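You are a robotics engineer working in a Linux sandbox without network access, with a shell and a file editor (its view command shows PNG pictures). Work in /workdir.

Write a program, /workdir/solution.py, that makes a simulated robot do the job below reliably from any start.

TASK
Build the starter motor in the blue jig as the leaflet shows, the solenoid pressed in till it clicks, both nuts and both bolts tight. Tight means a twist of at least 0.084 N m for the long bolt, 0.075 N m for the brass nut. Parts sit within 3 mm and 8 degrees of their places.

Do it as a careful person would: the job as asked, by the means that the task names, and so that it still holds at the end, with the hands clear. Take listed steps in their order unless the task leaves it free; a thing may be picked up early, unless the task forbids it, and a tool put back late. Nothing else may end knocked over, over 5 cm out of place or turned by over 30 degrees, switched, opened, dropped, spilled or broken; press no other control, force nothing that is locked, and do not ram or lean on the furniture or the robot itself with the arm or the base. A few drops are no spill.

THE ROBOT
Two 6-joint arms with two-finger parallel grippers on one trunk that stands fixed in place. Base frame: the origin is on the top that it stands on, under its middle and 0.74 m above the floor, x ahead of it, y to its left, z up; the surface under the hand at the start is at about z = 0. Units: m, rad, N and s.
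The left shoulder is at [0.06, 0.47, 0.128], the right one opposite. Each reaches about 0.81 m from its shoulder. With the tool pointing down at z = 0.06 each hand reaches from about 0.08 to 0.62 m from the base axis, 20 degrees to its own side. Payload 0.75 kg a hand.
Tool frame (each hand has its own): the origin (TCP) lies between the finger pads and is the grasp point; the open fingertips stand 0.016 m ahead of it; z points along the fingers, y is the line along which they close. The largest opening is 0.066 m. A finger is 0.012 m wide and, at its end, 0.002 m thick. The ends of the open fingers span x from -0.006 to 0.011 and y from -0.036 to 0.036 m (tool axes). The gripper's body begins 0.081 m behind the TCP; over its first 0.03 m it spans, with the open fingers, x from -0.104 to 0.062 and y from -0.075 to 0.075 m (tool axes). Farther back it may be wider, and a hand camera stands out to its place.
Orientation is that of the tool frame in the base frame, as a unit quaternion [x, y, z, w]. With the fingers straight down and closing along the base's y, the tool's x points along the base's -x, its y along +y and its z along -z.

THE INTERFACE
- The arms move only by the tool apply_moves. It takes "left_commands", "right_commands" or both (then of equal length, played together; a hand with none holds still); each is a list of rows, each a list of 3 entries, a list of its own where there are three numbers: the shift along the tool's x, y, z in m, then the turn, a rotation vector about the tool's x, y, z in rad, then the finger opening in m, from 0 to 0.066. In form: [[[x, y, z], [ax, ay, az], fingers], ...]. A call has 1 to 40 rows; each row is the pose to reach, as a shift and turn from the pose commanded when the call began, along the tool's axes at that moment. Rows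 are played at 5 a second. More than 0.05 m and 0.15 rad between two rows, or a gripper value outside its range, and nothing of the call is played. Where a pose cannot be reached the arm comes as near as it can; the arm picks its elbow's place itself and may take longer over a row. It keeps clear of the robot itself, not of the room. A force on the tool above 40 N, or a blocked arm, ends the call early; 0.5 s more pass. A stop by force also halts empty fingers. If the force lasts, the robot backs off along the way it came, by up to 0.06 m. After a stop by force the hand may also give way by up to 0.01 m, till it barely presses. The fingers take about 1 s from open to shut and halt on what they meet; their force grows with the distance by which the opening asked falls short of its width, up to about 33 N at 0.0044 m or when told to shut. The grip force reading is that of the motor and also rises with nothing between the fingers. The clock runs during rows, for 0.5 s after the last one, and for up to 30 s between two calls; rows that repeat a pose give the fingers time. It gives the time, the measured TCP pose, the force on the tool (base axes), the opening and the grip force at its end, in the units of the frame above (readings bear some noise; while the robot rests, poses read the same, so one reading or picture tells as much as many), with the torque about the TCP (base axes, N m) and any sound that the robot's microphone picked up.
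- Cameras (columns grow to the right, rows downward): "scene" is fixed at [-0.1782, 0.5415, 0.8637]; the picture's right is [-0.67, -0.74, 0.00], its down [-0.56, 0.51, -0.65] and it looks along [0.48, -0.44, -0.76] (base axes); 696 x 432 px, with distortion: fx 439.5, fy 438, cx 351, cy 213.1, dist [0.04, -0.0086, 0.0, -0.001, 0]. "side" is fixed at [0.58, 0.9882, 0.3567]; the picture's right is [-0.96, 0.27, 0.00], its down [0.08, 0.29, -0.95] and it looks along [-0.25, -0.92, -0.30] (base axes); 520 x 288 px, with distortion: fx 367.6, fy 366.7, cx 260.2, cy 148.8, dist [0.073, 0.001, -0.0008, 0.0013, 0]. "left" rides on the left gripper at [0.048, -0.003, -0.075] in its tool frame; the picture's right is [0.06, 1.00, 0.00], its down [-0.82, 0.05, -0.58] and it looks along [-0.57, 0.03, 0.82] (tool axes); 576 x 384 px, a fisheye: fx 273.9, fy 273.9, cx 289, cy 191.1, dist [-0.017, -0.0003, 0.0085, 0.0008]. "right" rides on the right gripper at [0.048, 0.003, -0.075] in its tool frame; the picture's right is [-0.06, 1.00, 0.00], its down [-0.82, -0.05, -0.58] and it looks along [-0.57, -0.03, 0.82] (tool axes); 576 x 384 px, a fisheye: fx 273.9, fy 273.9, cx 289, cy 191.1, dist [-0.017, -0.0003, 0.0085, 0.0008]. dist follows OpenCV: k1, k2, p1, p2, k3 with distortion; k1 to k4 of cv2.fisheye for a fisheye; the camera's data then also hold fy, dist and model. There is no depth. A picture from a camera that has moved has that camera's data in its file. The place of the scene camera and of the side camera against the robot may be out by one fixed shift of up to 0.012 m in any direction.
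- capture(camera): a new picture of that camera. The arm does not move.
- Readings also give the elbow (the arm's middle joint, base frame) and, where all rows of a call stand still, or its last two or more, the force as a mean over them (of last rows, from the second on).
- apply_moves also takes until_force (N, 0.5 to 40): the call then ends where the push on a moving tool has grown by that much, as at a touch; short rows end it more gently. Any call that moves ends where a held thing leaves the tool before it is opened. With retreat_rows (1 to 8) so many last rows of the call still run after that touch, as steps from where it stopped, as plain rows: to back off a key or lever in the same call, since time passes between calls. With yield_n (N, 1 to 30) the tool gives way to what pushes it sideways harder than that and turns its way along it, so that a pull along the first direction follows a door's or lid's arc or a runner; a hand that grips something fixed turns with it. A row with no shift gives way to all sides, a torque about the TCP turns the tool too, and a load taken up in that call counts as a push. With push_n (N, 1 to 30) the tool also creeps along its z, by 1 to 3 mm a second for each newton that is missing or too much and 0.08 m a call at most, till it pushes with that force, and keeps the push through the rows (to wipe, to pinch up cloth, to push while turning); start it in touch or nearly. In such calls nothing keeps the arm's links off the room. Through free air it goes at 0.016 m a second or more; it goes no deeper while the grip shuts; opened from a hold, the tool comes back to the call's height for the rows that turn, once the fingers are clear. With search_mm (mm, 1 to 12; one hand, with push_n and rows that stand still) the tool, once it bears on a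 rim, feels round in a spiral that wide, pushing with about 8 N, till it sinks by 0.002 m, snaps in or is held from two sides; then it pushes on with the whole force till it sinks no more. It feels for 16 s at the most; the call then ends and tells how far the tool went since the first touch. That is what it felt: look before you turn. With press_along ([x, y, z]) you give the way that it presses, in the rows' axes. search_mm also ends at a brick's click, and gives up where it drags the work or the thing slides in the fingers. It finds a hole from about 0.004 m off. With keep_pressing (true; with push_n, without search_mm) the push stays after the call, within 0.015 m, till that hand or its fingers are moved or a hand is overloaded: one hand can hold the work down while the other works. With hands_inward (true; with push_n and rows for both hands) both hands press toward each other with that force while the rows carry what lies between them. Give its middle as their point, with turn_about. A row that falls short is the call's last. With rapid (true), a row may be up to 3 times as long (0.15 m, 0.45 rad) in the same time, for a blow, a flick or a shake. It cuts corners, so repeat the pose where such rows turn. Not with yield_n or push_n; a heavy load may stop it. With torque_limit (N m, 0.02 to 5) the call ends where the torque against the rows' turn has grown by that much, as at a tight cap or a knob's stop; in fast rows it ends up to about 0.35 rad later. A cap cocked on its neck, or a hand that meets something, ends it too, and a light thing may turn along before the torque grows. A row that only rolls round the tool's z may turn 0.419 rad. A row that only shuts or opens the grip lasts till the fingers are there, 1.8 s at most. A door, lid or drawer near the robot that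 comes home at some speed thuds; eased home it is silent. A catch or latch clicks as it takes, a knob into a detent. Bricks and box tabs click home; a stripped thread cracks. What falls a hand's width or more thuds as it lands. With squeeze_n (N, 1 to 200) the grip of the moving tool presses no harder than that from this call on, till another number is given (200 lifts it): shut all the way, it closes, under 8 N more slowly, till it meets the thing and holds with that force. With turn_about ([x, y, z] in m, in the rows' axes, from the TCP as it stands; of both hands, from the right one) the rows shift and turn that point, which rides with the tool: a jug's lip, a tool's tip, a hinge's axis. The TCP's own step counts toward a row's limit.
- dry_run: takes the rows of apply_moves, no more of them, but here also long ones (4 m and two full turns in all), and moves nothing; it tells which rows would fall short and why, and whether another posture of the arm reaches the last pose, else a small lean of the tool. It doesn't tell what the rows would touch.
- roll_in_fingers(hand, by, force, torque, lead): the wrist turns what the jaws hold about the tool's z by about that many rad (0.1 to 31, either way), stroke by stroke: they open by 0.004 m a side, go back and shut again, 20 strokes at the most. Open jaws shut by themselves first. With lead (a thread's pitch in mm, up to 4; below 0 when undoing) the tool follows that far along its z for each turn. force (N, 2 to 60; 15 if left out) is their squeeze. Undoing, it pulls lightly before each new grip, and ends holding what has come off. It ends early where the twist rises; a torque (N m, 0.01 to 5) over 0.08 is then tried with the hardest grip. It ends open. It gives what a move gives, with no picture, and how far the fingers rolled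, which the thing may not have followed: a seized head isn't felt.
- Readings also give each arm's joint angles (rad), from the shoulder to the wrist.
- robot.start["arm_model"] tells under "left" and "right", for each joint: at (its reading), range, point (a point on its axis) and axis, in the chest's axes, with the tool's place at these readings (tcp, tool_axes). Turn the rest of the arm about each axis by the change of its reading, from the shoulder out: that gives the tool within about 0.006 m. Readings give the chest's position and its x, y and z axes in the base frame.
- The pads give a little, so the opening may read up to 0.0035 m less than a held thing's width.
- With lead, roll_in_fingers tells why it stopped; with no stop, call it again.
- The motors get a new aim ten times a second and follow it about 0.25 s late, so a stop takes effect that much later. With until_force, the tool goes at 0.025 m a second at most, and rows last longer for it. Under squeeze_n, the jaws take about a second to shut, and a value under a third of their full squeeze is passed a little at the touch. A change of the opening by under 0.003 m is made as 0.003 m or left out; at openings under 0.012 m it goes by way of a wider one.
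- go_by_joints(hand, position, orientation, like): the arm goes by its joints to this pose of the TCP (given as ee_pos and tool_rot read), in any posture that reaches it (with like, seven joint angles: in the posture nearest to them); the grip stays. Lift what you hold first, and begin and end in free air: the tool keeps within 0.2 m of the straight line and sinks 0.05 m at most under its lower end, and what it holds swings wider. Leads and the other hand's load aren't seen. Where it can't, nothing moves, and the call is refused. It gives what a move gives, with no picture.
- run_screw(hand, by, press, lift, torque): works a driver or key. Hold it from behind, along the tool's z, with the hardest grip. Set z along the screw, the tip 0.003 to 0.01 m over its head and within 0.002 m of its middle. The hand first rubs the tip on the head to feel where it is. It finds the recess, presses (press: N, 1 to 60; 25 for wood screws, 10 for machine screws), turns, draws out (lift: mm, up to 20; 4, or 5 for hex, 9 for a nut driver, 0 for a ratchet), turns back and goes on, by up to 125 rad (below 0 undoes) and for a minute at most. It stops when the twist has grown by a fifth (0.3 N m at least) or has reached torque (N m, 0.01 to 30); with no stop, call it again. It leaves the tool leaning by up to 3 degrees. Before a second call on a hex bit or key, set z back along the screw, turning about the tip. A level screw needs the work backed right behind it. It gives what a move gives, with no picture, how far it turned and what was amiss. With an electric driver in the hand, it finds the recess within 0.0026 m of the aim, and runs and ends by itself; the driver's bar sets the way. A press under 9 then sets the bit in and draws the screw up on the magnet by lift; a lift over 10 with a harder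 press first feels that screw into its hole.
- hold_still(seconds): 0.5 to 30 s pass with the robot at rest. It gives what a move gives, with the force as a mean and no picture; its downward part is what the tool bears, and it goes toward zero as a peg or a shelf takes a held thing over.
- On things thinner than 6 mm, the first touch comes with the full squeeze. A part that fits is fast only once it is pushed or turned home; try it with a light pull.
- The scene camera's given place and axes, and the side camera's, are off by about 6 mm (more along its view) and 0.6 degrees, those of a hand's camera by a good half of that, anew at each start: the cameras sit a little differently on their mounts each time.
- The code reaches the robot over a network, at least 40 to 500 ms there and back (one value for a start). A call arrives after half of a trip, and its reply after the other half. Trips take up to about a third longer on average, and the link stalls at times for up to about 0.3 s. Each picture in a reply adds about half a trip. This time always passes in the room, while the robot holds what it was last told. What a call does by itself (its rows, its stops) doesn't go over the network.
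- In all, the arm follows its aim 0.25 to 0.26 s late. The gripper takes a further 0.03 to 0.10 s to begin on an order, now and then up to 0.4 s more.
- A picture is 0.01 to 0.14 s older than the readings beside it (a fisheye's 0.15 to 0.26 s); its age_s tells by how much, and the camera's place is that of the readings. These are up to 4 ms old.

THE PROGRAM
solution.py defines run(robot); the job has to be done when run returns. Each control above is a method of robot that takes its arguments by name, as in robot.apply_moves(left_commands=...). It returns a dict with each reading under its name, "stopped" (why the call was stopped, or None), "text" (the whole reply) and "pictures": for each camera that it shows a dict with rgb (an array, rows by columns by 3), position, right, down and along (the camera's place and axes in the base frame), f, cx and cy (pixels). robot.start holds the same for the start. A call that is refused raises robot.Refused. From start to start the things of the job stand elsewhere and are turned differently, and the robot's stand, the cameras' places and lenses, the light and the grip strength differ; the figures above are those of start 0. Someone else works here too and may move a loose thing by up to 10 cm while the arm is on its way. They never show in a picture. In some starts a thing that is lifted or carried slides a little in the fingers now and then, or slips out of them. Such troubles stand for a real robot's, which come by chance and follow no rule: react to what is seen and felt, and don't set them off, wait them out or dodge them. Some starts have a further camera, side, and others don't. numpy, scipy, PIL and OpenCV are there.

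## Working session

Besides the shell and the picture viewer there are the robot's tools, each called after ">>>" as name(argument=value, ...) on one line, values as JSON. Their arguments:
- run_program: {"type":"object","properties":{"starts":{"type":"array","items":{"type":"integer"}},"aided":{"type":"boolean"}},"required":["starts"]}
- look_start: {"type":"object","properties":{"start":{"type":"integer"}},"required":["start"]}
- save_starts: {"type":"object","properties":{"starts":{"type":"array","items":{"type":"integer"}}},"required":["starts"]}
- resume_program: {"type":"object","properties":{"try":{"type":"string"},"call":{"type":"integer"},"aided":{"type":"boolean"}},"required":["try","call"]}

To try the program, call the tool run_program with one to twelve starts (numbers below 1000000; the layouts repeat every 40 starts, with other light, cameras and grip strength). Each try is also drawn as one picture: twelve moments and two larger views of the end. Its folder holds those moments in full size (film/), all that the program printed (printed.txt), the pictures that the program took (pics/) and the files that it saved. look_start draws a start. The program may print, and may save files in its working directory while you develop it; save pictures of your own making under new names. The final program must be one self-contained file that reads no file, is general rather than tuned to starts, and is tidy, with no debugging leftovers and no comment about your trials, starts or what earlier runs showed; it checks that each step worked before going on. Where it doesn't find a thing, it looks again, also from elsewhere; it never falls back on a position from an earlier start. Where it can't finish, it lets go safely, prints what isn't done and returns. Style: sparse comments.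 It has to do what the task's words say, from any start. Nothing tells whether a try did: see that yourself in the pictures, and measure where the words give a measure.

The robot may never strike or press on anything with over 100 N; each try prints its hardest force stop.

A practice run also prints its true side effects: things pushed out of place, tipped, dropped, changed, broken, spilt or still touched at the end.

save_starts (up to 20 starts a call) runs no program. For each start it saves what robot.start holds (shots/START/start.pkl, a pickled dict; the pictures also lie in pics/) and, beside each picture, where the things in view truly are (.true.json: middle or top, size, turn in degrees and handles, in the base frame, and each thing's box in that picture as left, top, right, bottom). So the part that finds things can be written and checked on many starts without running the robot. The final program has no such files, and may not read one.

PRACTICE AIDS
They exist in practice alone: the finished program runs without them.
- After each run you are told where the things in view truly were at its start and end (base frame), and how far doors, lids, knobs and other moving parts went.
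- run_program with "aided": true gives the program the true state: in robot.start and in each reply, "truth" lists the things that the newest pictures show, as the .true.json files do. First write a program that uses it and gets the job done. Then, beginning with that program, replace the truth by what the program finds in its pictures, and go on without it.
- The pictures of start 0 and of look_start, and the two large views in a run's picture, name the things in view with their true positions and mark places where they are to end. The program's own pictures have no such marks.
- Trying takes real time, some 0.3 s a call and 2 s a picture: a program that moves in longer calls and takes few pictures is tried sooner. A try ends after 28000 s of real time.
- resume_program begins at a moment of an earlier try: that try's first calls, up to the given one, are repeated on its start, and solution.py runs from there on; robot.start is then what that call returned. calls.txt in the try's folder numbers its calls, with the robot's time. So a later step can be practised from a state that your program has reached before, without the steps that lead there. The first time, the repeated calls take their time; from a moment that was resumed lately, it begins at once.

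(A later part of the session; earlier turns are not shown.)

```bash
cd /workdir; cat src/a_geom.py src/b_solid.py
```

```text
"""Builds the geared starter motor in the blue jig.

Every thing is found by fitting a solid model to the edges in the pictures. Lengths are in
metres, except in the model tables, which are in millimetres. Poses are 4 x 4 matrices.
"""
import functools

import cv2
import numpy as np
from scipy import ndimage
from scipy.sparse.csgraph import dijkstra
from scipy.spatial import ConvexHull, cKDTree
from scipy.spatial.transform import Rotation

cv2.setNumThreads(1)
MM = 1e-3
DEG = np.pi / 180
EX, EY, EZ = np.eye(3)


# ---------------------------------------------------------------- geometry

def unit(v):
    v = np.asarray(v, float)
    return v / np.maximum(np.linalg.norm(v, axis=-1, keepdims=True), 1e-12)


def norm(v):
    return float(np.linalg.norm(v))


def wrap(angle, period=2 * np.pi):
    return (angle + period / 2) % period - period / 2


def pose(place=(0, 0, 0), axes=None):
    T = np.eye(4)
    T[:3, 3] = place
    if axes is not None:
        T[:3, :3] = axes
    return T


def shift(x=0.0, y=0.0, z=0.0):
    return pose((x, y, z))


def turn(vector):
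    return pose(axes=cv2.Rodrigues(np.asarray(vector, float))[0])


def rx(a):
    return turn(a * EX)


def ry(a):
    return turn(a * EY)


def rz(a):
    return turn(a * EZ)


def inv(T):
    back = np.swapaxes(T, -1, -2).copy()
    back[..., :3, 3] = -np.einsum('...i,...ij->...j', T[..., :3, 3], T[..., :3, :3])
    back[..., 3, :3] = 0
    return back


def apply(T, points):
    return np.asarray(points) @ np.swapaxes(T[..., :3, :3], -1, -2) + (T[:3, 3] if T.ndim == 2 else T[..., None, :3, 3])


def twist(xi):
    return pose(xi[:3], turn(xi[3:])[:3, :3])


def untwist(T):
    return np.r_[T[:3, 3], Rotation.from_matrix(T[:3, :3]).as_rotvec()]


def adjoint(T):
    A = np.zeros((6, 6))
    A[:3, :3] = A[3:, 3:] = T[:3, :3]
    A[:3, 3:] = np.cross(T[:3, 3], T[:3, :3].T).T
    return A


def heading(v):
    return float(np.arctan2(v[1], v[0]))


def between(a, b):
    """The shortest turn that takes direction a to direction b."""
    axis = np.cross(a, b)
    return turn(unit(axis + 1e-9 * EX) * np.arctan2(norm(axis), np.dot(a, b)))


def lean_of(T):
    return float(np.arccos(np.clip(T[2, 2], -1, 1)))


def upright(T):
    """The pose with its z axis stood up, at the same place."""
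    return pose(T[:3, 3], between(T[:3, 2], EZ)[:3, :3] @ T[:3, :3])


# ---------------------------------------------------------------- solid models

DARK, STEEL, BRASS, COPPER, CREAM, BLUE, WOOD, GOLD, OLIVE, WHITE = range(1, 11)
CUT = 0


def spaced(a, b, step):
    n = max(1, int(round(norm(b - a) / step)))
    return a + (b - a) * ((np.arange(n) + 0.5) / n)[:, None]


class Turned:
    """An outline of (radius, height) pairs, anticlockwise, spun about an upright axis."""

    def __init__(self, stuff, outline, at=(0, 0)):
        self.stuff, self.outline, self.at = stuff, np.array(outline, float), np.array(at, float)
        r, low, high = self.outline[:, 0].max(), self.outline[:, 1].min(), self.outline[:, 1].max()
        self.box = np.array([[*(self.at - r), low], [*(self.at + r), high]])

    def holds(self, x, y, z):
        r, inside = np.hypot(x - self.at[0], y - self.at[1]), False
        for (r0, z0), (r1, z1) in zip(self.outline, np.roll(self.outline, -1, 0)):
            if z0 != z1 and r0 + r1 > 0:
                inside = inside ^ (((z0 > z) != (z1 > z)) & (r < r0 + (z - z0) * (r1 - r0) / (z1 - z0)))
        return inside

    def edges(self, step):
        ends = np.roll(self.outline, -1, 0)
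        normals = unit((ends - self.outline)[:, ::-1] * [1, -1])

        def spun(rz_pair, angle):
            return np.c_[rz_pair[0] * np.cos(angle), rz_pair[0] * np.sin(angle), np.full(len(angle), rz_pair[1])]

        centre = np.r_[self.at, 0]
        for k, (a, b) in enumerate(zip(self.outline, ends)):
            if a[0] > 0:
                t = np.linspace(0, 2 * np.pi, max(14, int(2 * np.pi * a[0] / step)), endpoint=False)
                yield spun(a, t) + centre, spun((1, 0), t + np.pi / 2), spun(normals[k - 1], t), spun(normals[k], t)
            if normals[k, 0] > 0.3 and norm(b - a) > 1.6:
                t = np.linspace(0, 2 * np.pi, 40, endpoint=False)
                for p in spaced(a, b, step):
                    yield (spun(p, t) + centre, spun(unit(b - a), t),
                           spun(normals[k], t - t[1] / 2), spun(normals[k], t + t[1] / 2))


class Convex:
    """The convex hull of some corners."""

    def __init__(self, stuff, corners):
        self.stuff, self.hull = stuff, ConvexHull(corners)
        self.planes = np.unique(self.hull.equations.round(6), axis=0)
        self.box = np.array([self.hull.min_bound, self.hull.max_bound])

    def holds(self, x, y, z):
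        inside = True
        for a, b, c, d in sorted(self.planes, key=lambda plane: abs(plane[2])):
            inside = inside & (a * x + b * y + d + (c * z if c else 0) < 0)
        return inside

    def edges(self, step):
        hull = self.hull
        for i, others in enumerate(hull.neighbors):
            for k, j in enumerate(others):
                n1, n2 = hull.equations[i, :3], hull.equations[j, :3]
                if i < j and n1 @ n2 < 0.9999:
                    a, b = hull.points[np.delete(hull.simplices[i], k)]
                    p = spaced(a, b, step)
                    yield p, *(np.tile(v, (len(p), 1)) for v in (unit(b - a), n1, n2))


def tube(stuff, outer, z0, z1, inner=0, at=(0, 0)):
    return Turned(stuff, [(inner, z0), (outer, z0), (outer, z1), (inner, z1)], at)


def polar(r, degrees):
    return r * np.cos(degrees * DEG), r * np.sin(degrees * DEG)


def prism(stuff, corners, z0, z1):
    return Convex(stuff, [(x, y, z) for x, y in corners for z in (z0, z1)])


def plate(stuff, discs, z0, z1):
    """A flat piece stretched round some (x, y, radius) discs."""
    rim = [np.add((x, y), polar(r, a)) for x, y, r in discs
           for a in np.linspace(0, 360, 4 * int(np.clip(r * 0.6, 4, 16)), endpoint=False)]
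    return prism(stuff, rim, z0, z1)


def block(stuff, x0, x1, y0, y1, z0, z1, rounded=0, degrees=0):
    corners = [(x, y) for x in (x0 + rounded, x1 - rounded) for y in (y0 + rounded, y1 - rounded)]
    corners = np.array(corners) @ rz(degrees * DEG)[:2, :2].T
    return plate(stuff, [(x, y, rounded) for x, y in corners], z0, z1) if rounded else prism(stuff, corners, z0, z1)


def hexagon(stuff, flats, z0, z1, at=(0, 0)):
    return prism(stuff, [np.add(at, polar(flats / np.sqrt(3), a)) for a in range(0, 360, 60)], z0, z1)


def wire(stuff, r, *points):
    pieces = []
        across = between(EZ, unit(np.subtract(b, a)))[:3, :2]
        ring = np.array([across @ polar(r, angle) for angle in range(0, 360, 30)])
        pieces.append(Convex(stuff, np.r_[ring + a, ring + b]))
    return pieces


class Shape:
    """Solids added, or cut away, in order; keeps sampled edges, a skin and a voxel grid."""

    def __init__(self, solids, step=2.0, cell=1.0, paint=None):
        self.solids = solids
        boxes = np.array([s.box for s in solids if s.stuff])
        low, high = boxes[:, 0].min(0), boxes[:, 1].max(0)
        self.low, self.high, self.cell = low * MM, high * MM, cell * MM
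        self.middle, self.radius = (low + high) / 2 * MM, norm(high - low) / 2 * MM
        self._sample_edges(step)
        self._fill_grid(low, high, cell, step)
        if paint:
            self.skin_stuff[paint.holds(*self.skin.T / MM)] = paint.stuff

    def _holds(self, points):
        inside = np.zeros(len(points), bool)
        for s in self.solids:
            near = np.flatnonzero(((points > s.box[0]) & (points < s.box[1])).all(1))
            inside[near[s.holds(*points[near].T)]] = s.stuff != CUT
        return inside

    def _sample_edges(self, step):
        P, T, A, B = (np.concatenate(x) for x in zip(*(e for s in self.solids for e in s.edges(step))))
        dot = (A * B).sum(1)
        crease = dot < np.cos(32 * DEG)
        signs = np.array([(1, 1), (1, -1), (-1, 1), (-1, -1)])
        filled = []
        for a, b in signs:
            way = unit((a - b * dot)[:, None] * A + (b - a * dot)[:, None] * B)
            filled.append(self._holds(P + 0.3 * way))
        filled = np.array(filled).T
        count = filled.sum(1)
        facing = np.where((count == 1)[:, None], -signs[filled.argmax(1)], signs[filled.argmin(1)])
        facing[~crease] = 1
        keep = np.where(crease, count % 2 == 1, filled[:, 3] & ~filled[:, 0])
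        _, first = np.unique(np.c_[P / 0.3, np.abs(T) * 2].round()[keep], axis=0, return_index=True)
        keep = np.flatnonzero(keep)[np.random.default_rng(0).permutation(first)]
        self.points, self.tangents = (P[keep] * MM).astype('f4'), T[keep].astype('f4')
        self.faces = np.array([A * facing[:, :1], B * facing[:, 1:]], 'f4')[:, keep]
        self.crease = crease[keep]

    def _fill_grid(self, low, high, cell, step):
        axes = [np.arange(a - 1.5 * cell + 0.01, b + 2 * cell, cell) for a, b in zip(low, high)]
        self.origin = np.array([a[0] for a in axes]) * MM
        self.grid = np.zeros([len(a) for a in axes], np.uint8)
        for s in self.solids:
            part = tuple(slice(*np.searchsorted(a, span)) for a, span in zip(axes, s.box.T))
            inside = s.holds(*np.ix_(*(a[k] for a, k in zip(axes, part))))
            self.grid[part][np.broadcast_to(inside, self.grid[part].shape)] = s.stuff
        full = self.grid > 0
        self.centre = self.origin + np.array(ndimage.center_of_mass(full)) * self.cell
        cells = np.argwhere(full & ~ndimage.binary_erosion(full))
        self.surface = cKDTree(self.origin + cells * self.cell)
        cells = cells[np.random.default_rng(0).permutation(len(cells))]
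        cells = cells[np.sort(np.unique((cells * cell / step / 1.25).astype(int), axis=0, return_index=True)[1])]
        around = np.argwhere(np.ones((3, 3, 3))) - 1
        self.skin_normals = unit(-sum(full[tuple((cells + k).T)][:, None] * k for k in around))
        self.skin_stuff = self.grid[tuple(cells.T)]
        self.skin = self.origin + (cells + 0.5 * self.skin_normals) * self.cell

    def resting(self, up):
        """The pose, over the origin, in which it comes to rest if set down with this side up."""
        rng, arms = np.random.default_rng(0), self.centre - self.points
        for size in [0.002] * 2 + [0.02] * 90 + [0.004] * 8:
            ups = unit(np.r_[[up], up + rng.normal(0, size, (12, 3))])
            heights = (arms @ ups.T).max(0)
            heights[0] -= 0.002 * size
            up = ups[heights.argmin()]
        return shift(z=heights.min()) @ between(up, EZ) @ pose(-self.centre)

    def distance(self, points, most):
        """How far points in the shape's frame are from it, up to most; below zero inside."""
        cells = np.clip(((points - self.origin) / self.cell + 0.5).astype(int), 0, np.array(self.grid.shape) - 1)
        away = np.minimum(self.surface.query(points, distance_upper_bound=most + self.cell)[0], most + self.cell)
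        return np.where(self.grid[tuple(cells.T)] > 0, -away, away) - 0.5 * self.cell

    def hides(self, points, eye):
        """Which of the points this shape hides from the eye; all in the shape's frame."""
        start = ((points - self.origin) / self.cell + 0.5).astype('f4')
        way = unit(eye - points).astype('f4') + np.float32(1e-9)
        size = np.array(self.grid.shape, 'f4')
        t0, t1 = (0.01 - start) / way, (size - 0.01 - start) / way
        enter = np.maximum(np.minimum(t0, t1).max(1), 0)
        leave = np.minimum(np.maximum(t0, t1).min(1), np.linalg.norm(eye - points, axis=1) / self.cell)
        hidden = np.zeros(len(points), bool)
        live = np.flatnonzero(enter < leave)
        steps = np.arange(24, dtype='f4')
        while len(live):
            t = np.minimum(enter[live, None] + steps, leave[live, None].astype('f4'))
            i, j, k = ((start[live, a, None] + way[live, a, None] * t).astype(np.int32) for a in range(3))
            hit = self.grid[i, j, k].any(1)
            hidden[live[hit]] = True
            enter[live] += len(steps)
            live = live[~hit & (enter[live] < leave[live])]
        return hidden
```

```bash
cd /workdir; cat src/e_arm.py src/f_room.py
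```

```text
# ---------------------------------------------------------------- arms

ELBOW, FOREARM, HAND = np.array([0.0596, 0, 0.3]), 0.3, 0.1997
JOINT_AXES = (2, 1, 1, 2, 1, 2)
JOINT_LOW = np.array([-2.9, -1.5, 0.45, -2.3, 0.25, -2.98])
JOINT_HIGH = np.array([2.9, 1.18, 2.9, 2.3, 2.14, 2.98])
STIFFNESS = np.array([43, 200, 210, 10, 37, 10.0])
PLAY = np.array([1.8, 9, 5.8, 2, 3.6, 1.5]) * MM
DOWN = np.diag([-1.0, 1, -1, 1])
OPEN = 0.066


class Trouble(Exception):
    """A step didn't go as planned."""


def spin(axis, angles):
    T = np.tile(np.eye(4), np.shape(angles) + (1, 1))
    a, b = (axis + 1) % 3, (axis + 2) % 3
    T[..., a, a] = T[..., b, b] = np.cos(angles)
    T[..., b, a] = np.sin(angles)
    T[..., a, b] = -T[..., b, a]
    return T


def links(base, q):
    """The frame after each joint; the last is the tool's."""
    frames, T = [], base
    for j, axis in enumerate(JOINT_AXES):
        T = T @ pose({2: ELBOW, 3: FOREARM * EZ, 5: HAND * EZ}.get(j, 0)) @ spin(axis, q[..., j])
        frames.append(T)
    return frames


def joints_for(T):
    """Joint angles for tool poses in the shoulder's frame; a pose out of reach gives a straight elbow."""
    x, y, z = np.moveaxis(T[..., :3, 3] - HAND * T[..., :3, 2], -1, 0)
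    upper, bend, span = norm(ELBOW), np.arctan2(ELBOW[0], ELBOW[2]), np.sqrt(x * x + y * y + z * z)
    a = np.arccos(np.clip((upper ** 2 + span ** 2 - FOREARM ** 2) / (2 * upper * span), -1, 1))
    b = np.arccos(np.clip((span ** 2 - upper ** 2 - FOREARM ** 2) / (2 * upper * FOREARM), -1, 1))
    waist, shoulder, elbow = np.arctan2(y, x), np.arctan2(np.hypot(x, y), z) - a - bend, b + bend
    M = spin(1, -shoulder - elbow) @ spin(2, -waist) @ T
    return np.stack([waist, shoulder, elbow, np.arctan2(M[..., 1, 2], M[..., 0, 2]),
                     np.arccos(np.clip(M[..., 2, 2], -1, 1)), np.arctan2(M[..., 2, 1], -M[..., 2, 0])], -1)


def slack(q):
    """How far joint angles are from their nearest limit."""
    return np.minimum(q - JOINT_LOW, JOINT_HIGH - q).min(-1)


def jacobian(frames):
    """Twist of the tool, in its own frame, per turn of each joint."""
    back = inv(frames[-1])
    return np.array([adjoint(back @ T)[:, 3 + axis] for T, axis in zip(frames, JOINT_AXES)]).T


def steps_between(poses):
    moves = np.linalg.norm(np.diff(poses[:, :3, 3], axis=0), axis=1)
    cosines = (np.einsum('nij,nij->n', poses[1:, :3, :3], poses[:-1, :3, :3]) - 1) / 2
    return moves, np.arccos(np.clip(cosines, -1, 1))


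class Arm:
    """One arm. Poses are true ones: the readings, corrected by what the cameras have shown."""

    def __init__(self, robot, name):
        self.robot, self.name, self.side = robot, name, 1 if name == 'left' else -1
        self.shoulder = pose(np.add(robot.start['chest position'], (0.06, 0.47 * self.side, 0)))
        self.base = self.fitted = self.shoulder
        self.zero, self.tip, self.sightings = np.zeros(6), np.eye(4), []
        self.read(robot.start)
        self.aim, self.aimed, self.opening = self.reading, self.q, OPEN
        self.mount = inv(self.reading) @ Picture(robot.start['pictures'][name]).given
        self.sag, self.play, self.doubt = np.array([0, -9, -7, 0, -3, 0]) * MM, PLAY.copy(), 3.0
        self.adrift, self.held, self.grip, self.load, self.sounds = True, None, None, 0.0, []

    def read(self, reply):
        def get(key):
            return np.array(reply[f'{self.name}_{key}'], float)

        self.reading = pose(get('ee_pos'), Rotation.from_quat(get('tool_rot')).as_matrix())
        q = get('joint angles')[[0, 1, 3, 4, 5, 6]] * np.where(np.array(JOINT_AXES) == 2, -self.side, 1)
        frames = links(self.shoulder, q)
        self.q = q + np.linalg.pinv(jacobian(frames)[:3], 0.05) @ (inv(frames[-1]) @ self.reading)[:3, 3]
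        self.gap, self.force, self.torque = float(get('finger_gap')), get('wrist_force'), get('torque')
        self.squeeze = float(get('grip_force'))

    def frames(self, q):
        frames = links(self.base, q + self.zero)
        return frames[:-1] + [frames[-1] @ self.tip]

    @property
    def tool(self):
        return self.frames(self.q)[-1]

    def solve(self, T):
        return joints_for(inv(self.base) @ T @ inv(self.tip)) - self.zero

    def learn(self, q, tool, spread):
        """Refits the joints' zeros and both ends of the arm to every true tool pose seen so far."""
        weight = np.linalg.inv(spread + np.diag([0.0007] * 3 + [0.003] * 3) ** 2)
        self.sightings = [s for s in self.sightings if np.abs(s[0] - q).max() > 0.15] + [(q, tool, weight)]
        self.base = self.fitted
        prior = np.repeat([0.012, 0.035, 0.006, 0.003, 0.003, 0.003], 3) ** -2.0
        for _ in range(2):
            away = np.r_[self.zero, untwist(inv(self.shoulder) @ self.base), untwist(self.tip)]
            H, b = np.diag(prior), -prior * away
            for q, tool, weight in self.sightings:
                frames = self.frames(q)
                A = np.c_[jacobian(frames), adjoint(inv(frames[-1]) @ self.base), np.eye(6)]
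                miss = untwist(inv(frames[-1]) @ tool)
                weight = weight / max(1, miss @ weight @ miss / 30) ** 0.5
                H, b = H + A.T @ weight @ A, b + A.T @ weight @ miss
            x = np.linalg.solve(H, b)
            self.zero, self.base, self.tip = self.zero + x[:6], self.base @ twist(x[6:12]), self.tip @ twist(x[12:])
        self.fitted = self.base

    def correct(self, tool, share=1.0):
        """Takes this as the tool's true pose, for moves nearby."""
        now = self.tool
        self.base = now @ twist(share * untwist(inv(now) @ tool)) @ inv(now) @ self.base

    def line(self, T, step=0.012):
        """Joint angles along the straight line from the tool to T."""
        start = self.tool
        move = untwist(inv(start) @ T)
        n = int(max(norm(move[:3]) / step, norm(move[3:]) / (step * 8))) + 1
        path = self.solve(np.array([start @ twist(move * (i + 1) / n) for i in range(n)]))
        if slack(path).min() < -0.06 or np.abs(np.diff(np.r_[[self.q], path], axis=0)).max() > 0.6:
            raise Trouble(f"the {self.name} arm can't reach along that line")
        return path

    def give(self, q, force):
        """How far the joints' aims must lead for the tool to exert this force."""
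        frames = self.frames(q)
        return jacobian(frames)[:3].T @ (force @ frames[-1][:3, :3]) / STIFFNESS

    def _paced(self, path, speed, ease):
        """One set of joint angles per row, at this speed, slowing toward the end."""
        path = np.r_[[self.q], path]
        fine = np.concatenate([np.linspace(a, b, int(np.abs(b - a).max() / 0.02) + 1, endpoint=False)
                               for a, b in zip(path, path[1:])] + [path[-1:]])
        moves, turns = steps_between(links(self.shoulder, fine)[-1])
        rows = np.r_[0, np.cumsum(np.max([moves / (0.2 * speed), turns / min(0.135, 3 * speed),
                                          np.abs(np.diff(fine, axis=0)).max(1) / 0.2], 0) + 1e-9)]
        marks = np.linspace(0, rows[-1], int(rows[-1]) + 2)
        if ease and rows[-1] > 0.5:
            marks = np.r_[marks[:-1], marks[-1] - marks[1] * np.array([0.45, 0.12, 0])]
        return np.array([np.interp(marks, rows, column) for column in fine.T]).T

    def follow(self, path, speed=0.2, opening=None, push=None, free=True, ease=True, rest=0, **limits):
        """Plays a joint path, leading each joint by its friction, and by a push (N) if one is given."""
        points = self._paced(np.array(path), speed, ease)
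        ways, way = [], np.zeros(6)
        for i, step in enumerate(np.diff(points, axis=0)):
            ahead = points[min(i + 6, len(points) - 1)] - points[i]
            way = np.where((np.abs(ahead) > 0.0004) & (ahead * step > 0), np.sign(step), way)
            ways.append(way)
        borne = np.linspace(self.give(points[0], self.load * EZ), self.give(points[-1], self.load * EZ), len(ways))
        idle = np.clip((self.aimed - self.q - self.sag - borne[0]) / self.play, -0.6, 0.6)
        ways = np.array(ways)
        aims = points[1:] + self.sag + borne + self.play * np.where(ways == 0, idle, ways)
        if push is not None:
            aims = np.r_[aims, aims[-1] + np.linspace(0, self.give(points[-1], push), int(norm(push) / 4) + 2)[1:]]
        self.opening = self.opening if opening is None else min(opening, OPEN)
        whole = self._send(np.r_[aims, np.tile(aims[-1], (rest, 1))], **limits)
        self.doubt += 0.03 + min(1.0, 2 * np.abs(points[-1] - points[0]).max() ** 2)
        if whole and free and push is None:
            way = way * (np.abs(points[-1] - points[max(0, len(points) - 7)]) > 0.0004)
            surprise = np.clip(self.aimed - self.q - self.sag - borne[-1] - self.play * way, -0.03, 0.03) * (way != 0)
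            gain = self.doubt / (self.doubt + 1)
            self.sag, self.doubt = self.sag + gain * surprise, gain
            far = np.abs(points[-1] - points[0]) > 0.008
            self.play = np.clip(self.play + 0.06 * (1 - gain) * surprise * way * far, 0.6 * PLAY, 1.5 * PLAY)
        return whole

    def _send(self, aims, **limits):
        aims = np.r_[[self.aimed], aims]
        moves, turns = steps_between(links(self.shoulder, aims)[-1])
        parts = np.maximum(moves / 0.046, turns / 0.14).astype(int) + 1
        aims = np.concatenate([np.linspace(a, b, n + 1)[1:] for a, b, n in zip(aims, aims[1:], parts)])
        for batch in np.array_split(aims, -(-len(aims) // 40)):
            poses = links(self.shoulder, batch)[-1]
            rows = [[xi[:3].tolist(), xi[3:].tolist(), self.opening] for xi in map(untwist, inv(self.aim) @ poses)]
            reply = self.call('apply_moves', **{f'{self.name}_commands': rows}, **limits)
            self.aim, self.aimed = poses[-1], batch[-1]
            if reply['stopped'] or 'short' in reply['text']:
                self.lose_aim()
                return False
        return True

    def call(self, control, **arguments):
        reply = getattr(self.robot, control)(**arguments)
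        self.read(reply)
        self.sounds.append(reply['text'])
        return reply

    def lose_aim(self):
        self.aim, self.aimed, self.adrift = self.reading, self.q, True

    def find_aim(self):
        """In free air, makes the robot's commanded pose a known one again."""
        if self.adrift:
            aim = links(self.shoulder, self.aimed)[-1]
            self.call('go_by_joints', hand=self.name, position=aim[:3, 3].tolist(),
                      orientation=Rotation.from_matrix(aim[:3, :3]).as_quat().tolist(),
                      like=np.insert(self.aimed * np.where(np.array(JOINT_AXES) == 2, -self.side, 1), 2, 0).tolist())
            self.aim, self.adrift = aim, False

    def go(self, T, speed=0.1, within=None, **options):
        """Moves the tool straight to T, with up to three corrections to come within that distance."""
        whole = self.follow(self.line(T), speed, **options)
        for _ in range(3 if within and whole else 0):
            miss = untwist(inv(self.tool) @ T)
            if norm(miss[:3]) + 0.03 * norm(miss[3:]) > within:
                whole = self.follow(self.line(T), 0.03)
        return whole

    def set_fingers(self, opening, **limits):
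        self.opening = min(opening, OPEN)
        self._send(self.aimed[None], **limits)

    def picture(self):
        return Picture(self.robot.capture(camera=self.name)['pictures'][self.name])


# ---------------------------------------------------------------- the room and routes through it

WALL = 0.735
POSTS = np.array([(0, 0, 0.03, 0.065), *[(-0.17 * z, 0, z, 0.045) for z in np.arange(0.09, 0.7, 0.05)],
                  *[(0.06, y, z, r) for y in (-0.47, 0.47) for z, r in ((-0.13, 0.19), (0.05, 0.085), (0.11, 0.08))]])
HAND_BALLS = np.array([(0, 0, -0.01, 0.04), (0, 0.03, -0.05, 0.04), (0, -0.03, -0.05, 0.04), (0, 0.05, -0.095, 0.04),
                       (0, -0.05, -0.095, 0.04), (0.04, 0, -0.085, 0.035), (-0.065, 0, -0.125, 0.06),
                       (0, 0, -0.14, 0.05), (0, 0, -0.2, 0.055)])
UPPER_ARM = np.array([(0, 0, 0.19), (0, 0, 0.25), (0, 0, 0.3)])
LOWER_ARM = np.array([(0, 0, z) for z in np.linspace(0, 0.3, 7)])
LINK_RADIUS = 0.06
PAD, PAD_HALF, TIP = 0.0014, 0.007, 0.0178


class Thing:
    def __init__(self, name, T):
        self.name, self.shape, self.T = name, shape_of(name), T
        self.seated = self.covered = False

    @property
    def middle(self):
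        return apply(self.T, self.shape.middle)


def thinned(points, size):
    return points[np.unique(np.floor(points / size), axis=0, return_index=True)[1]]


@functools.cache
def finger_points():
    shape = shape_of('fingerp')
    points = np.r_[shape.points, shape.skin]
    tip = points[:, 2] > -0.008
    pad = [(x, y, z) for x in np.linspace(PAD - PAD_HALF, PAD + PAD_HALF, 5) for y in (0, 0.003) for z in TIP - np.arange(3) * 0.0035]
    return np.r_[pad, thinned(points[tip], 0.0035), thinned(points[~tip], 0.009)]


def hand_points(gap):
    """Points on the hand in the tool's axes, each with the room that it needs."""
    finger, palm = finger_points() + gap / 2 * EY, shape_of('palm').skin
    return np.r_[finger, finger * [1, -1, 1], palm], np.r_[np.zeros(2 * len(finger)), np.full(len(palm), 0.006)]


def link_points(frames):
    return np.concatenate([apply(frames[1], UPPER_ARM), apply(frames[2], LOWER_ARM)], -2)


class Room:
    """Both arms and all that is known to stand around them."""

    def __init__(self, robot):
        self.robot, self.things = robot, []
        self.arms = [Arm(robot, name) for name in ('left', 'right')]
        self.floor = 0.155
        self.rng = np.random.default_rng(0)

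    def other(self, arm):
        return self.arms[arm is self.arms[0]]

    def named(self, name):
        return [t for t in self.things if t.name == name]

    def balls(self, arm, q, grip=None, thing=None):
        """The arm at q, with what it holds, as rows of x, y, z and radius."""
        frames = arm.frames(q)
        joints = link_points(frames)
        balls = [np.c_[joints, np.full(len(joints), LINK_RADIUS)],
                 np.c_[apply(frames[-1], HAND_BALLS[:, :3]), HAND_BALLS[:, 3]]]
        if arm.held:
            balls.append([[*apply(frames[-1] @ arm.grip, arm.held.shape.middle), arm.held.shape.radius]])
        return np.concatenate(balls)

    def clearance(self, arm, q, gap, most=0.02, skip=(), balls=None, load=True):
        """The free room around the arm in each of the postures q, up to most."""
        frames = arm.frames(np.atleast_2d(q))
        points, radii = hand_points(gap)
        if arm.held and load:
            skin = apply(arm.grip, thinned(arm.held.shape.skin, 0.008))
            points, radii = np.r_[points, skin], np.r_[radii, np.zeros(len(skin))]
        points = np.concatenate([apply(frames[-1], points), link_points(frames)], 1).astype('f4')
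        radii = np.r_[radii, np.full(points.shape[1] - len(radii), LINK_RADIUS)].astype('f4')
        free = np.minimum(np.minimum(points[..., 2] - self.floor, WALL - points[..., 0]) - radii, most).min(1)
        other = self.other(arm)
        balls = np.r_[POSTS, self.balls(other, other.q) if balls is None else balls]
        coarse = np.concatenate([apply(frames[-1], HAND_BALLS[:, :3]), link_points(frames)], 1)
        sizes = np.r_[HAND_BALLS[:, 3], np.full(coarse.shape[1] - len(HAND_BALLS), LINK_RADIUS)]
        near = np.linalg.norm(coarse[:, :, None] - balls[:, :3], axis=-1) - sizes[:, None] - balls[:, 3]
        for ball in np.flatnonzero(near.min((0, 1)) < most + 0.1):
            k = np.flatnonzero(near[..., ball].min(1) < most + 0.1)
            away = np.linalg.norm(points[k] - balls[ball, :3].astype('f4'), axis=-1) - radii - balls[ball, 3]
            free[k] = np.minimum(free[k], away.min(1))
        low, high = points.min(1) - LINK_RADIUS - most, points.max(1) + LINK_RADIUS + most
        for thing in self.things:
            shape, middle = thing.shape, thing.middle
            k = np.flatnonzero(((middle + shape.radius > low) & (middle - shape.radius < high)).all(1) & (free > -0.004))
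            if thing is arm.held or thing in skip or thing.covered or not len(k):
                continue
            local = apply(inv(thing.T).astype('f4'), points[k])
            rough = np.maximum(shape.low.astype('f4') - local, local - shape.high.astype('f4')).max(-1) - radii
            i, j = np.nonzero(rough < free[k, None])
            if len(i):
                np.minimum.at(free, k[i], shape.distance(local[i, j], most + radii[j].max()) - radii[j])
        return free

    def route(self, arm, goal, level, margin=0.02):
        """A joint path to the goal that keeps clear of everything; if level, the tool keeps its slant."""
        gap, ends = max(arm.gap, arm.opening) if not arm.held else arm.gap, np.array([arm.q, goal])
        tight = self.clearance(arm, ends, gap, margin)
        tools = arm.frames(ends)[-1]

        def levelled(q):
            if not level:
                return q
            T = arm.frames(q)[-1]
            up = T[:, :3, :3] @ tools[1, 2, :3]
            T[:, :3, :3] = Rotation.from_rotvec(unit(np.cross(up, EZ)) * np.arccos(np.clip(up[:, 2:], -1, 1))).as_matrix() @ T[:, :3, :3]
            return np.clip(arm.solve(T), JOINT_LOW + 0.02, JOINT_HIGH - 0.02)

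        def passes(q):
            T = arm.frames(q)[-1]
            away = np.linalg.norm(T[:, None, :3, 3] - tools[:, :3, 3], axis=-1)
            need = np.minimum((np.minimum(0.7 * tight, tight - 0.002) + 0.2 * away).min(1), margin - 1e-4)
            return (self.clearance(arm, q, gap, margin) >= need) & ((T[:, 2, :3] @ tools[1, 2, :3] > 0.99) | (not level))

        def leg(a, b):
            """The postures from a to b, or None if that way isn't free."""
            q = levelled(np.linspace(a, b, int(np.abs((b - a) * [1, 1, 1, 0.5, 0.5, 0.3]).max() / 0.03) + 2))
            smooth = np.abs(np.diff(np.r_[[a], q, [b]], axis=0)).max() < 0.4
            return q if smooth and (len(q) < 8 or passes(q[2::4]).all()) and passes(q).all() else None

        nodes, known = ends, {(0, 1): leg(*ends)}
        if known[0, 1] is not None:
            return np.r_[known[0, 1], [goal]]
        for spread in (0.3, 0.6, 1.0, 1.0):
            share = np.clip(self.rng.uniform(-0.3, 1.3, (60, 1)), 0, 1)
            fresh = ends[0] + share * (ends[1] - ends[0]) + self.rng.normal(0, spread, (60, 6)) * [0.3, 0.3, 0.4, 0.3, 0.4, 0.3]
            fresh[:, 1] -= spread * self.rng.uniform(0, 0.7, 60)
            exits = [arm.solve(shift(z=up) @ T @ shift(z=-back)) for T in tools
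                     for up, back in ((0, 0.06 * spread), (0.1 * spread, 0.1 * spread), (0.15 * spread, 0))]
            fresh = levelled(np.clip(np.r_[fresh, exits], JOINT_LOW + 0.05, JOINT_HIGH - 0.05))
            nodes = np.r_[nodes, fresh[passes(fresh)]]
            cost = np.linalg.norm((nodes[:, None] - nodes) * [1, 1, 1, 0.5, 0.5, 0.3], axis=-1) ** 1.1 + 0.05
            for _ in range(60):
                for (i, j), way in known.items():
                    cost[i, j] = cost[j, i] = 0 if way is None else cost[i, j]
                before = dijkstra(cost, indices=0, return_predecessors=True)[1]
                if before[1] < 0:
                    break
                path = [1]
                while path[0]:
                    path.insert(0, before[path[0]])
                for pair in zip(path, path[1:]):
                    if pair not in known:
                        known[pair] = leg(*nodes[list(pair)])
                    if known[pair] is None:
                        break
                else:
                    return np.concatenate([known[pair] for pair in zip(path, path[1:])] + [[goal]])
        if level:
            return self.route(arm, goal, False, margin)
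        raise Trouble(f'no free way for the {arm.name} arm')

    def travel(self, arm, goal, speed=0.22):
        if np.abs(goal - arm.q).max() > 0.01:
            arm.find_aim()
            level = bool(arm.held) and arm.tool[2, :3] @ arm.frames(goal)[-1][2, :3] > 0.985
            path = self.route(arm, goal, level)
            for piece in np.array_split(path, 2 if arm.held and len(path) > 12 else 1):
                if not arm.follow(piece, speed) and np.abs(piece[-1] - arm.q).max() > 0.08:
                    raise Trouble(f'the {arm.name} arm was stopped on its way')

    def park(self, arm):
        self.travel(arm, np.array([-0.2 * arm.side, -0.45, 1.9, 0, 1.3, 0]))

    def make_way(self, arm, postures):
        """Parks the other arm if it stands near any of these postures."""
        other = self.other(arm)
        theirs, mine = self.balls(other, other.q), np.concatenate([self.balls(arm, q) for q in postures])
        if (np.linalg.norm(mine[:, None, :3] - theirs[:, :3], axis=-1) - mine[:, 3:] - theirs[:, 3]).min() < 0.03:
            self.park(other)
```

```bash
cd /workdir; cat src/h_plan.py
```

```text
# ---------------------------------------------------------------- choosing grasps

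BACK, HOVER = 0.055, 0.018
AZIMUTHS = np.arange(0, 360, 15)
TILTS = (0, 10, 20, 30, 40, 50, 60, 75, 90)


class Pinch:
    """A band of a part (mm) for the fingers to close on, along its y turned by one of these angles."""

    def __init__(self, low, high, width, at=(0, 0), angles=AZIMUTHS, tilt=90, cost=0.0):
        self.low, self.high, self.width, self.at = low * MM, high * MM, width * MM, np.array(at) * MM
        self.angles, self.tilt, self.cost = angles, tilt, cost

    def tool(self, tilt, flip):
        along = np.clip((self.high - self.low) / 2, 0.003, 0.008)
        height = self.low + along * np.cos(tilt) + PAD_HALF * abs(np.sin(tilt))
        return shift(*self.at, height) @ rz(flip) @ ry(tilt) @ DOWN @ shift(-PAD, 0, along - TIP)


class Part:
    def __init__(self, weight, pinches, keyed=False, stands=True):
        self.weight, self.keyed, self.stands = weight, keyed, stands
        kinds = [(pinch, tilt, flip) for pinch in pinches for flip in ((0, np.pi) if pinch.at.any() else (0,))
                 for tilt in sorted({*TILTS, *np.negative(TILTS)}) if abs(tilt) <= pinch.tilt]
        self.pinches = [kind[0] for kind in kinds]
        self.tools = spin(2, AZIMUTHS * DEG)[:, None] @ [pinch.tool(tilt * DEG, flip) for pinch, tilt, flip in kinds]
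        self.widths = np.tile([pinch.width for pinch in self.pinches], (len(AZIMUTHS), 1))
        self.merit = np.array([np.where(np.isin(AZIMUTHS, pinch.angles), -pinch.cost - abs(tilt) / 50, -np.inf)
                               for pinch, tilt, _ in kinds]).T


SIXTHS = range(0, 360, 60)
PARTS = {
    'nose': Part(3, [Pinch(55, 66.6, 18.3, (0, 39.6), [270], 30), Pinch(55, 66.6, 6.1, (0, 33.5), [45, 60, 75, 90, 105, 120, 135], 30, 0.3)], keyed=True),
    'pinion': Part(2, [Pinch(63, 76, 25.8), Pinch(42, 56, 39.2, cost=0.5)]),
    'ring': Part(0.5, [Pinch(14, 25, 60, tilt=40)]),
    'carrier': Part(1, [Pinch(66.7, 76, 32.1, (-7.6, 0), [90, 210, 330], 50), Pinch(56, 65, 43.8, cost=0.5)], stands=False),
    'planet': Part(0.2, [Pinch(4, 12, 18, tilt=40)]),
    'bearing': Part(0.3, [Pinch(3, 10.5, 21, tilt=40)]),
    'armature': Part(4, [Pinch(91, 107, 27.8), Pinch(52, 70, 44.4, cost=0.5)], stands=False),
    'barrel': Part(5.7, [Pinch(73, 90, 2.5, (0, 31.3), tilt=40)]),
    'plunger': Part(1.3, [Pinch(29, 44, 21.8)]),
    'solenoid': Part(6, [Pinch(47, 63, 53), Pinch(33, 49, 53, cost=0.1)], keyed=True),
    'brushes': Part(0.5, [Pinch(3, 11.6, 55.6, angles=[45, 135, 225, 315], tilt=50)], keyed=True),
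    'cover': Part(0.7, [Pinch(27, 37.5, 20.2, tilt=50)], keyed=True),
    'nut': Part(0.1, [Pinch(3, 9, 12.8, angles=SIXTHS, tilt=40)]),
    'bolt': Part(0.2, [Pinch(127.5, 134, 10.4, angles=SIXTHS, tilt=50)], stands=False),
}


PICKING = ((0, 0.02, 0), (0, 0.012, 0.2), (0, 0.007, 0.6), (0.003, 0.012, 1.0), (0.005, 0.012, 1.5))
LIFT = 0.03
REGRASP = 1.5
ANCHORS = [(0.19, 0), *[(x, side * y) for x, y in ((0.2, 0.16), (0.36, 0.2), (0.32, 0.34), (0.46, 0.1), (0.48, 0.33))
                        for side in (1, -1)]]


class Seat:
    """Where a part goes: its pose, the heights at which to line it up, and how far it may slide home alone."""

    def __init__(self, T, gates, drop=0.0, slop=0.0025):
        self.T, self.gates, self.slop = T, gates, slop
        self.ways = [(height, 0.006, height / 0.012) for height in np.arange(0, drop + 1e-6, 0.003)]


def reachable(arm, tools, rise):
    """How easily the arm reaches these tool poses and those behind and above them: 0 at best, -inf if not at all."""
    q = arm.solve(np.array([tools, tools @ shift(z=-BACK), shift(z=rise) @ tools]))
    reach = slack(q).min(0)
    return np.where((reach > 0.03) & (np.abs(q - q[0]).max((0, -1)) < 0.9), np.minimum(reach / 0.25 - 1, 0), -np.inf)


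def rate(room, arm, tools, widths, rise, ways, skip=(), wanted=True):
    """Rates tool poses, each with the best of the (height, spare opening, cost) ways that leave the hand room."""
    score = np.where(wanted, reachable(arm, tools, rise), -np.inf)
    roomy, chosen = np.full(score.shape, -np.inf), np.zeros((*score.shape, 2))
    for height, spare, cost in ways:
        for width in np.unique(widths):
            k = np.isfinite(score) & (widths == width) & (roomy < -cost)
            if k.any():
                free = np.full(k.sum(), 0.004)
                for back in (0, 0.015, 0.035, BACK):
                    live = free > 0
                    if live.any():
                        q = arm.solve(shift(z=height) @ tools[k][live] @ shift(z=-back))
                        free[live] = np.minimum(free[live], room.clearance(
                            arm, q, min(width + spare, OPEN), 0.004, skip, np.zeros((0, 4)), load=False))
                merit = np.where(free > 0.0003, free / 0.004 - 1 - cost, -np.inf)
                chosen[k] = np.where((merit > roomy[k])[:, None], (height, spare), chosen[k])
                roomy[k] = np.maximum(roomy[k], merit)
    return score + roomy, chosen


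def swing(thing, T, tools):
    """The cost of the part's weight turning it about the fingers' closing line."""
    lever = apply(T, thing.shape.centre) - (tools @ (PAD, 0, 0.01, 1))[..., :3]
    return (PARTS[thing.name].weight * (np.cross(lever, EZ) * tools[..., :3, 1]).sum(-1) / 0.06) ** 2


def roll_of(q):
    return q[..., 5] - q[..., 0]


def free_spots(room, thing, radius):
    """Places on the bench with room for the part, from one side to the other."""
    grid = np.stack(np.meshgrid(np.arange(0.14, 0.6, 0.01), np.arange(-0.45, 0.46, 0.01)), -1).reshape(-1, 2)
    taken = np.concatenate([apply(t.T, t.shape.skin[:400])[:, :2] for t in room.things if t is not thing])
    free = np.minimum(cKDTree(taken).query(grid)[0],
                      (np.linalg.norm(grid[:, None] - POSTS[:, :2], axis=-1) - POSTS[:, 3]).min(1)) - radius
    merit = np.where(free > 0.015, np.minimum(free, 0.07), -1) - 0.35 * np.linalg.norm(grid - np.array(ANCHORS)[:, None], axis=-1)
    return thinned(grid[merit.argmax(1)], 0.05)


class Plan:
    """The ways to bring a part to its seat: at once, or by setting it down to take it anew."""

    def __init__(self, room, thing, seat):
        self.room, self.thing, self.seat, self.part = room, thing, seat, PARTS[thing.name]
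        for arm in room.arms:
            arm.base = arm.fitted
        self.seats = np.array([rate(room, arm, seat.T @ self.part.tools, self.part.widths, seat.gates[0] + HOVER, seat.ways,
                                    [thing], np.isfinite(self.part.merit) | (not self.part.keyed))[0] for arm in room.arms])
        self.seat_rolls = np.array([roll_of(arm.solve(seat.T @ self.part.tools)) for arm in room.arms])
        self.rests = None

    def grasps(self, T, wanted=True):
        """Rates every grasp of both arms for the part at this pose."""
        part, was = self.part, self.thing.T
        self.thing.T, held = T, [arm.held for arm in self.room.arms]
        for arm in self.room.arms:
            arm.held = None
        scores, ways = zip(*(rate(self.room, arm, T @ part.tools, part.widths, LIFT, PICKING,
                                  wanted=np.isfinite(part.merit) & wanted) for arm in self.room.arms))
        for arm, thing in zip(self.room.arms, held):
            arm.held = thing
        self.thing.T = was
        return np.array(scores) - swing(self.thing, T, T @ part.tools), np.array(ways)

    def straight_in(self, T):
        """Rates every grasp for the way from this pose to the seat."""
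        rolls = np.array([roll_of(arm.solve(T @ self.part.tools)) for arm in self.room.arms])
        if self.part.keyed:
            return self.part.merit + self.seats - 0.04 * (rolls - self.seat_rolls) ** 2
        return self.part.merit + (self.seats[:, None] - 0.04 * (rolls[:, :, None] - self.seat_rolls[:, None]) ** 2).max(2)

    def lay_out(self):
        """Lists poses in which to set the part down, and rates grasps there by reach alone."""
        thing, part, shape = self.thing, self.part, self.thing.shape
        attitudes = [shape.resting(EZ)] * part.stands
        for up in (thing.T[2, :3], unit(thing.T[2, :3] * [1, 1, 0] + 1e-3 * EX)):
            rest = shape.resting(up)
            if 1 < lean_of(rest) < 2.4 and len(attitudes) == part.stands:
                attitudes.append(rest)
        self.rests, tables = [], []
        for rest in attitudes:
            tools = rest @ part.tools
            lowest = np.array([[(hand_points(width + 0.012)[0] @ T[2, :3]).min() + T[2, 3] for T, width in zip(*row)]
                               for row in zip(tools, part.widths)])
            k = np.isfinite(part.merit) & (lowest > -0.003)
            radius = np.linalg.norm(apply(rest, shape.skin)[:, :2], axis=1).max()
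            for spot in free_spots(self.room, thing, radius):
                for yaw in np.arange(12) * np.pi / 6:
                    T, table = shift(*spot) @ rz(yaw), np.full((2, *k.shape), -np.inf, 'f4')
                    table[:, k] = [reachable(arm, T @ tools[k], LIFT) - swing(thing, rest, tools[k]) for arm in self.room.arms]
                    self.rests.append(T @ rest)
                    tables.append(table)
        self.rests, self.tables = np.array(self.rests), np.array(tables)
        self.checked = np.zeros(len(tables), bool)
        self.last_leg = np.array([(table + self.straight_in(T)).max() for T, table in zip(self.rests, tables)])

    def best_rest(self, arrival):
        """The best pose to set the part down in, given the rating of the way to each; with its rating."""
        if self.rests is None:
            self.lay_out()
        for _ in range(12):
            onward = (self.tables + self.last_leg[:, None, None, None]).max(0) + self.part.merit - REGRASP
            score = arrival() + np.maximum(self.last_leg, (self.tables + onward).max((1, 2, 3))) - REGRASP
            n = score.argmax()
            if self.checked[n] or not np.isfinite(score[n]):
                return n, score[n]
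            self.tables[n], self.checked[n] = self.grasps(self.rests[n], np.isfinite(self.tables[n]).any(0))[0], True
            self.last_leg[n] = (self.tables[n] + self.straight_in(self.rests[n])).max()
        score = np.where(self.checked, score, -np.inf)
        return score.argmax(), score.max()

    def pick(self):
        """The arm, the grasp, its (height, spare opening), and whether it leads straight to the seat."""
        picks, ways = self.grasps(self.thing.T)
        score, direct = picks + self.straight_in(self.thing.T), True
        if score.max() < -REGRASP - 1 and np.isfinite(picks).any():
            n, worth = self.best_rest(lambda: (self.tables + picks + self.part.merit).max((1, 2, 3)))
            if worth > score.max():
                score, direct = picks + self.part.merit + self.tables[n], False
        if not np.isfinite(score.max()):
            raise Trouble(f'no grasp was found for the {self.thing.name}')
        side, *k = np.unravel_index(score.argmax(), score.shape)
        log('plan', self.room.arms[side].name, k, direct, score.max(), self.part.merit[tuple(k)], ways[side][tuple(k)] / MM)
        return self.room.arms[side], tuple(k), ways[side][tuple(k)], direct

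    def reach_with(self, arm, goals, rise, ways):
        """Rates these poses of the held part for the grip that the arm has on it."""
        tools = goals @ inv(arm.grip)
        score, chosen = rate(self.room, arm, tools, np.full(len(goals), arm.width), rise, ways)
        return score - 0.04 * (roll_of(arm.solve(tools)) - roll_of(arm.q)) ** 2, chosen

    def goal_at_seat(self, arm):
        """The pose in the seat and its (height, spare opening) for the present grip, if there is one."""
        goals = self.seat.T @ spin(2, np.zeros(1) if self.part.keyed else np.arange(48) * np.pi / 24)
        score, ways = self.reach_with(arm, goals, self.seat.gates[0] + HOVER / 2, self.seat.ways)
        log('insert', score.max(), ways[score.argmax()] / MM)
        return (goals[score.argmax()], ways[score.argmax()]) if np.isfinite(score.max()) else None

    def goal_on_bench(self, arm):
        if self.rests is None:
            self.lay_out()
        arrival, ways = self.reach_with(arm, self.rests, LIFT, [(0, 0.012, 0), (0, 0.006, 0.3), (0.004, 0.006, 1.5)])
        n, worth = self.best_rest(lambda: arrival)
        n = n if np.isfinite(worth) else arrival.argmax()
        log('rest', worth, tw(self.rests[n]), self.last_leg[n], self.checked.sum())
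        if not np.isfinite(arrival[n]):
            raise Trouble(f'no place was found to set the {self.thing.name} down')
        return self.rests[n], ways[n]
```

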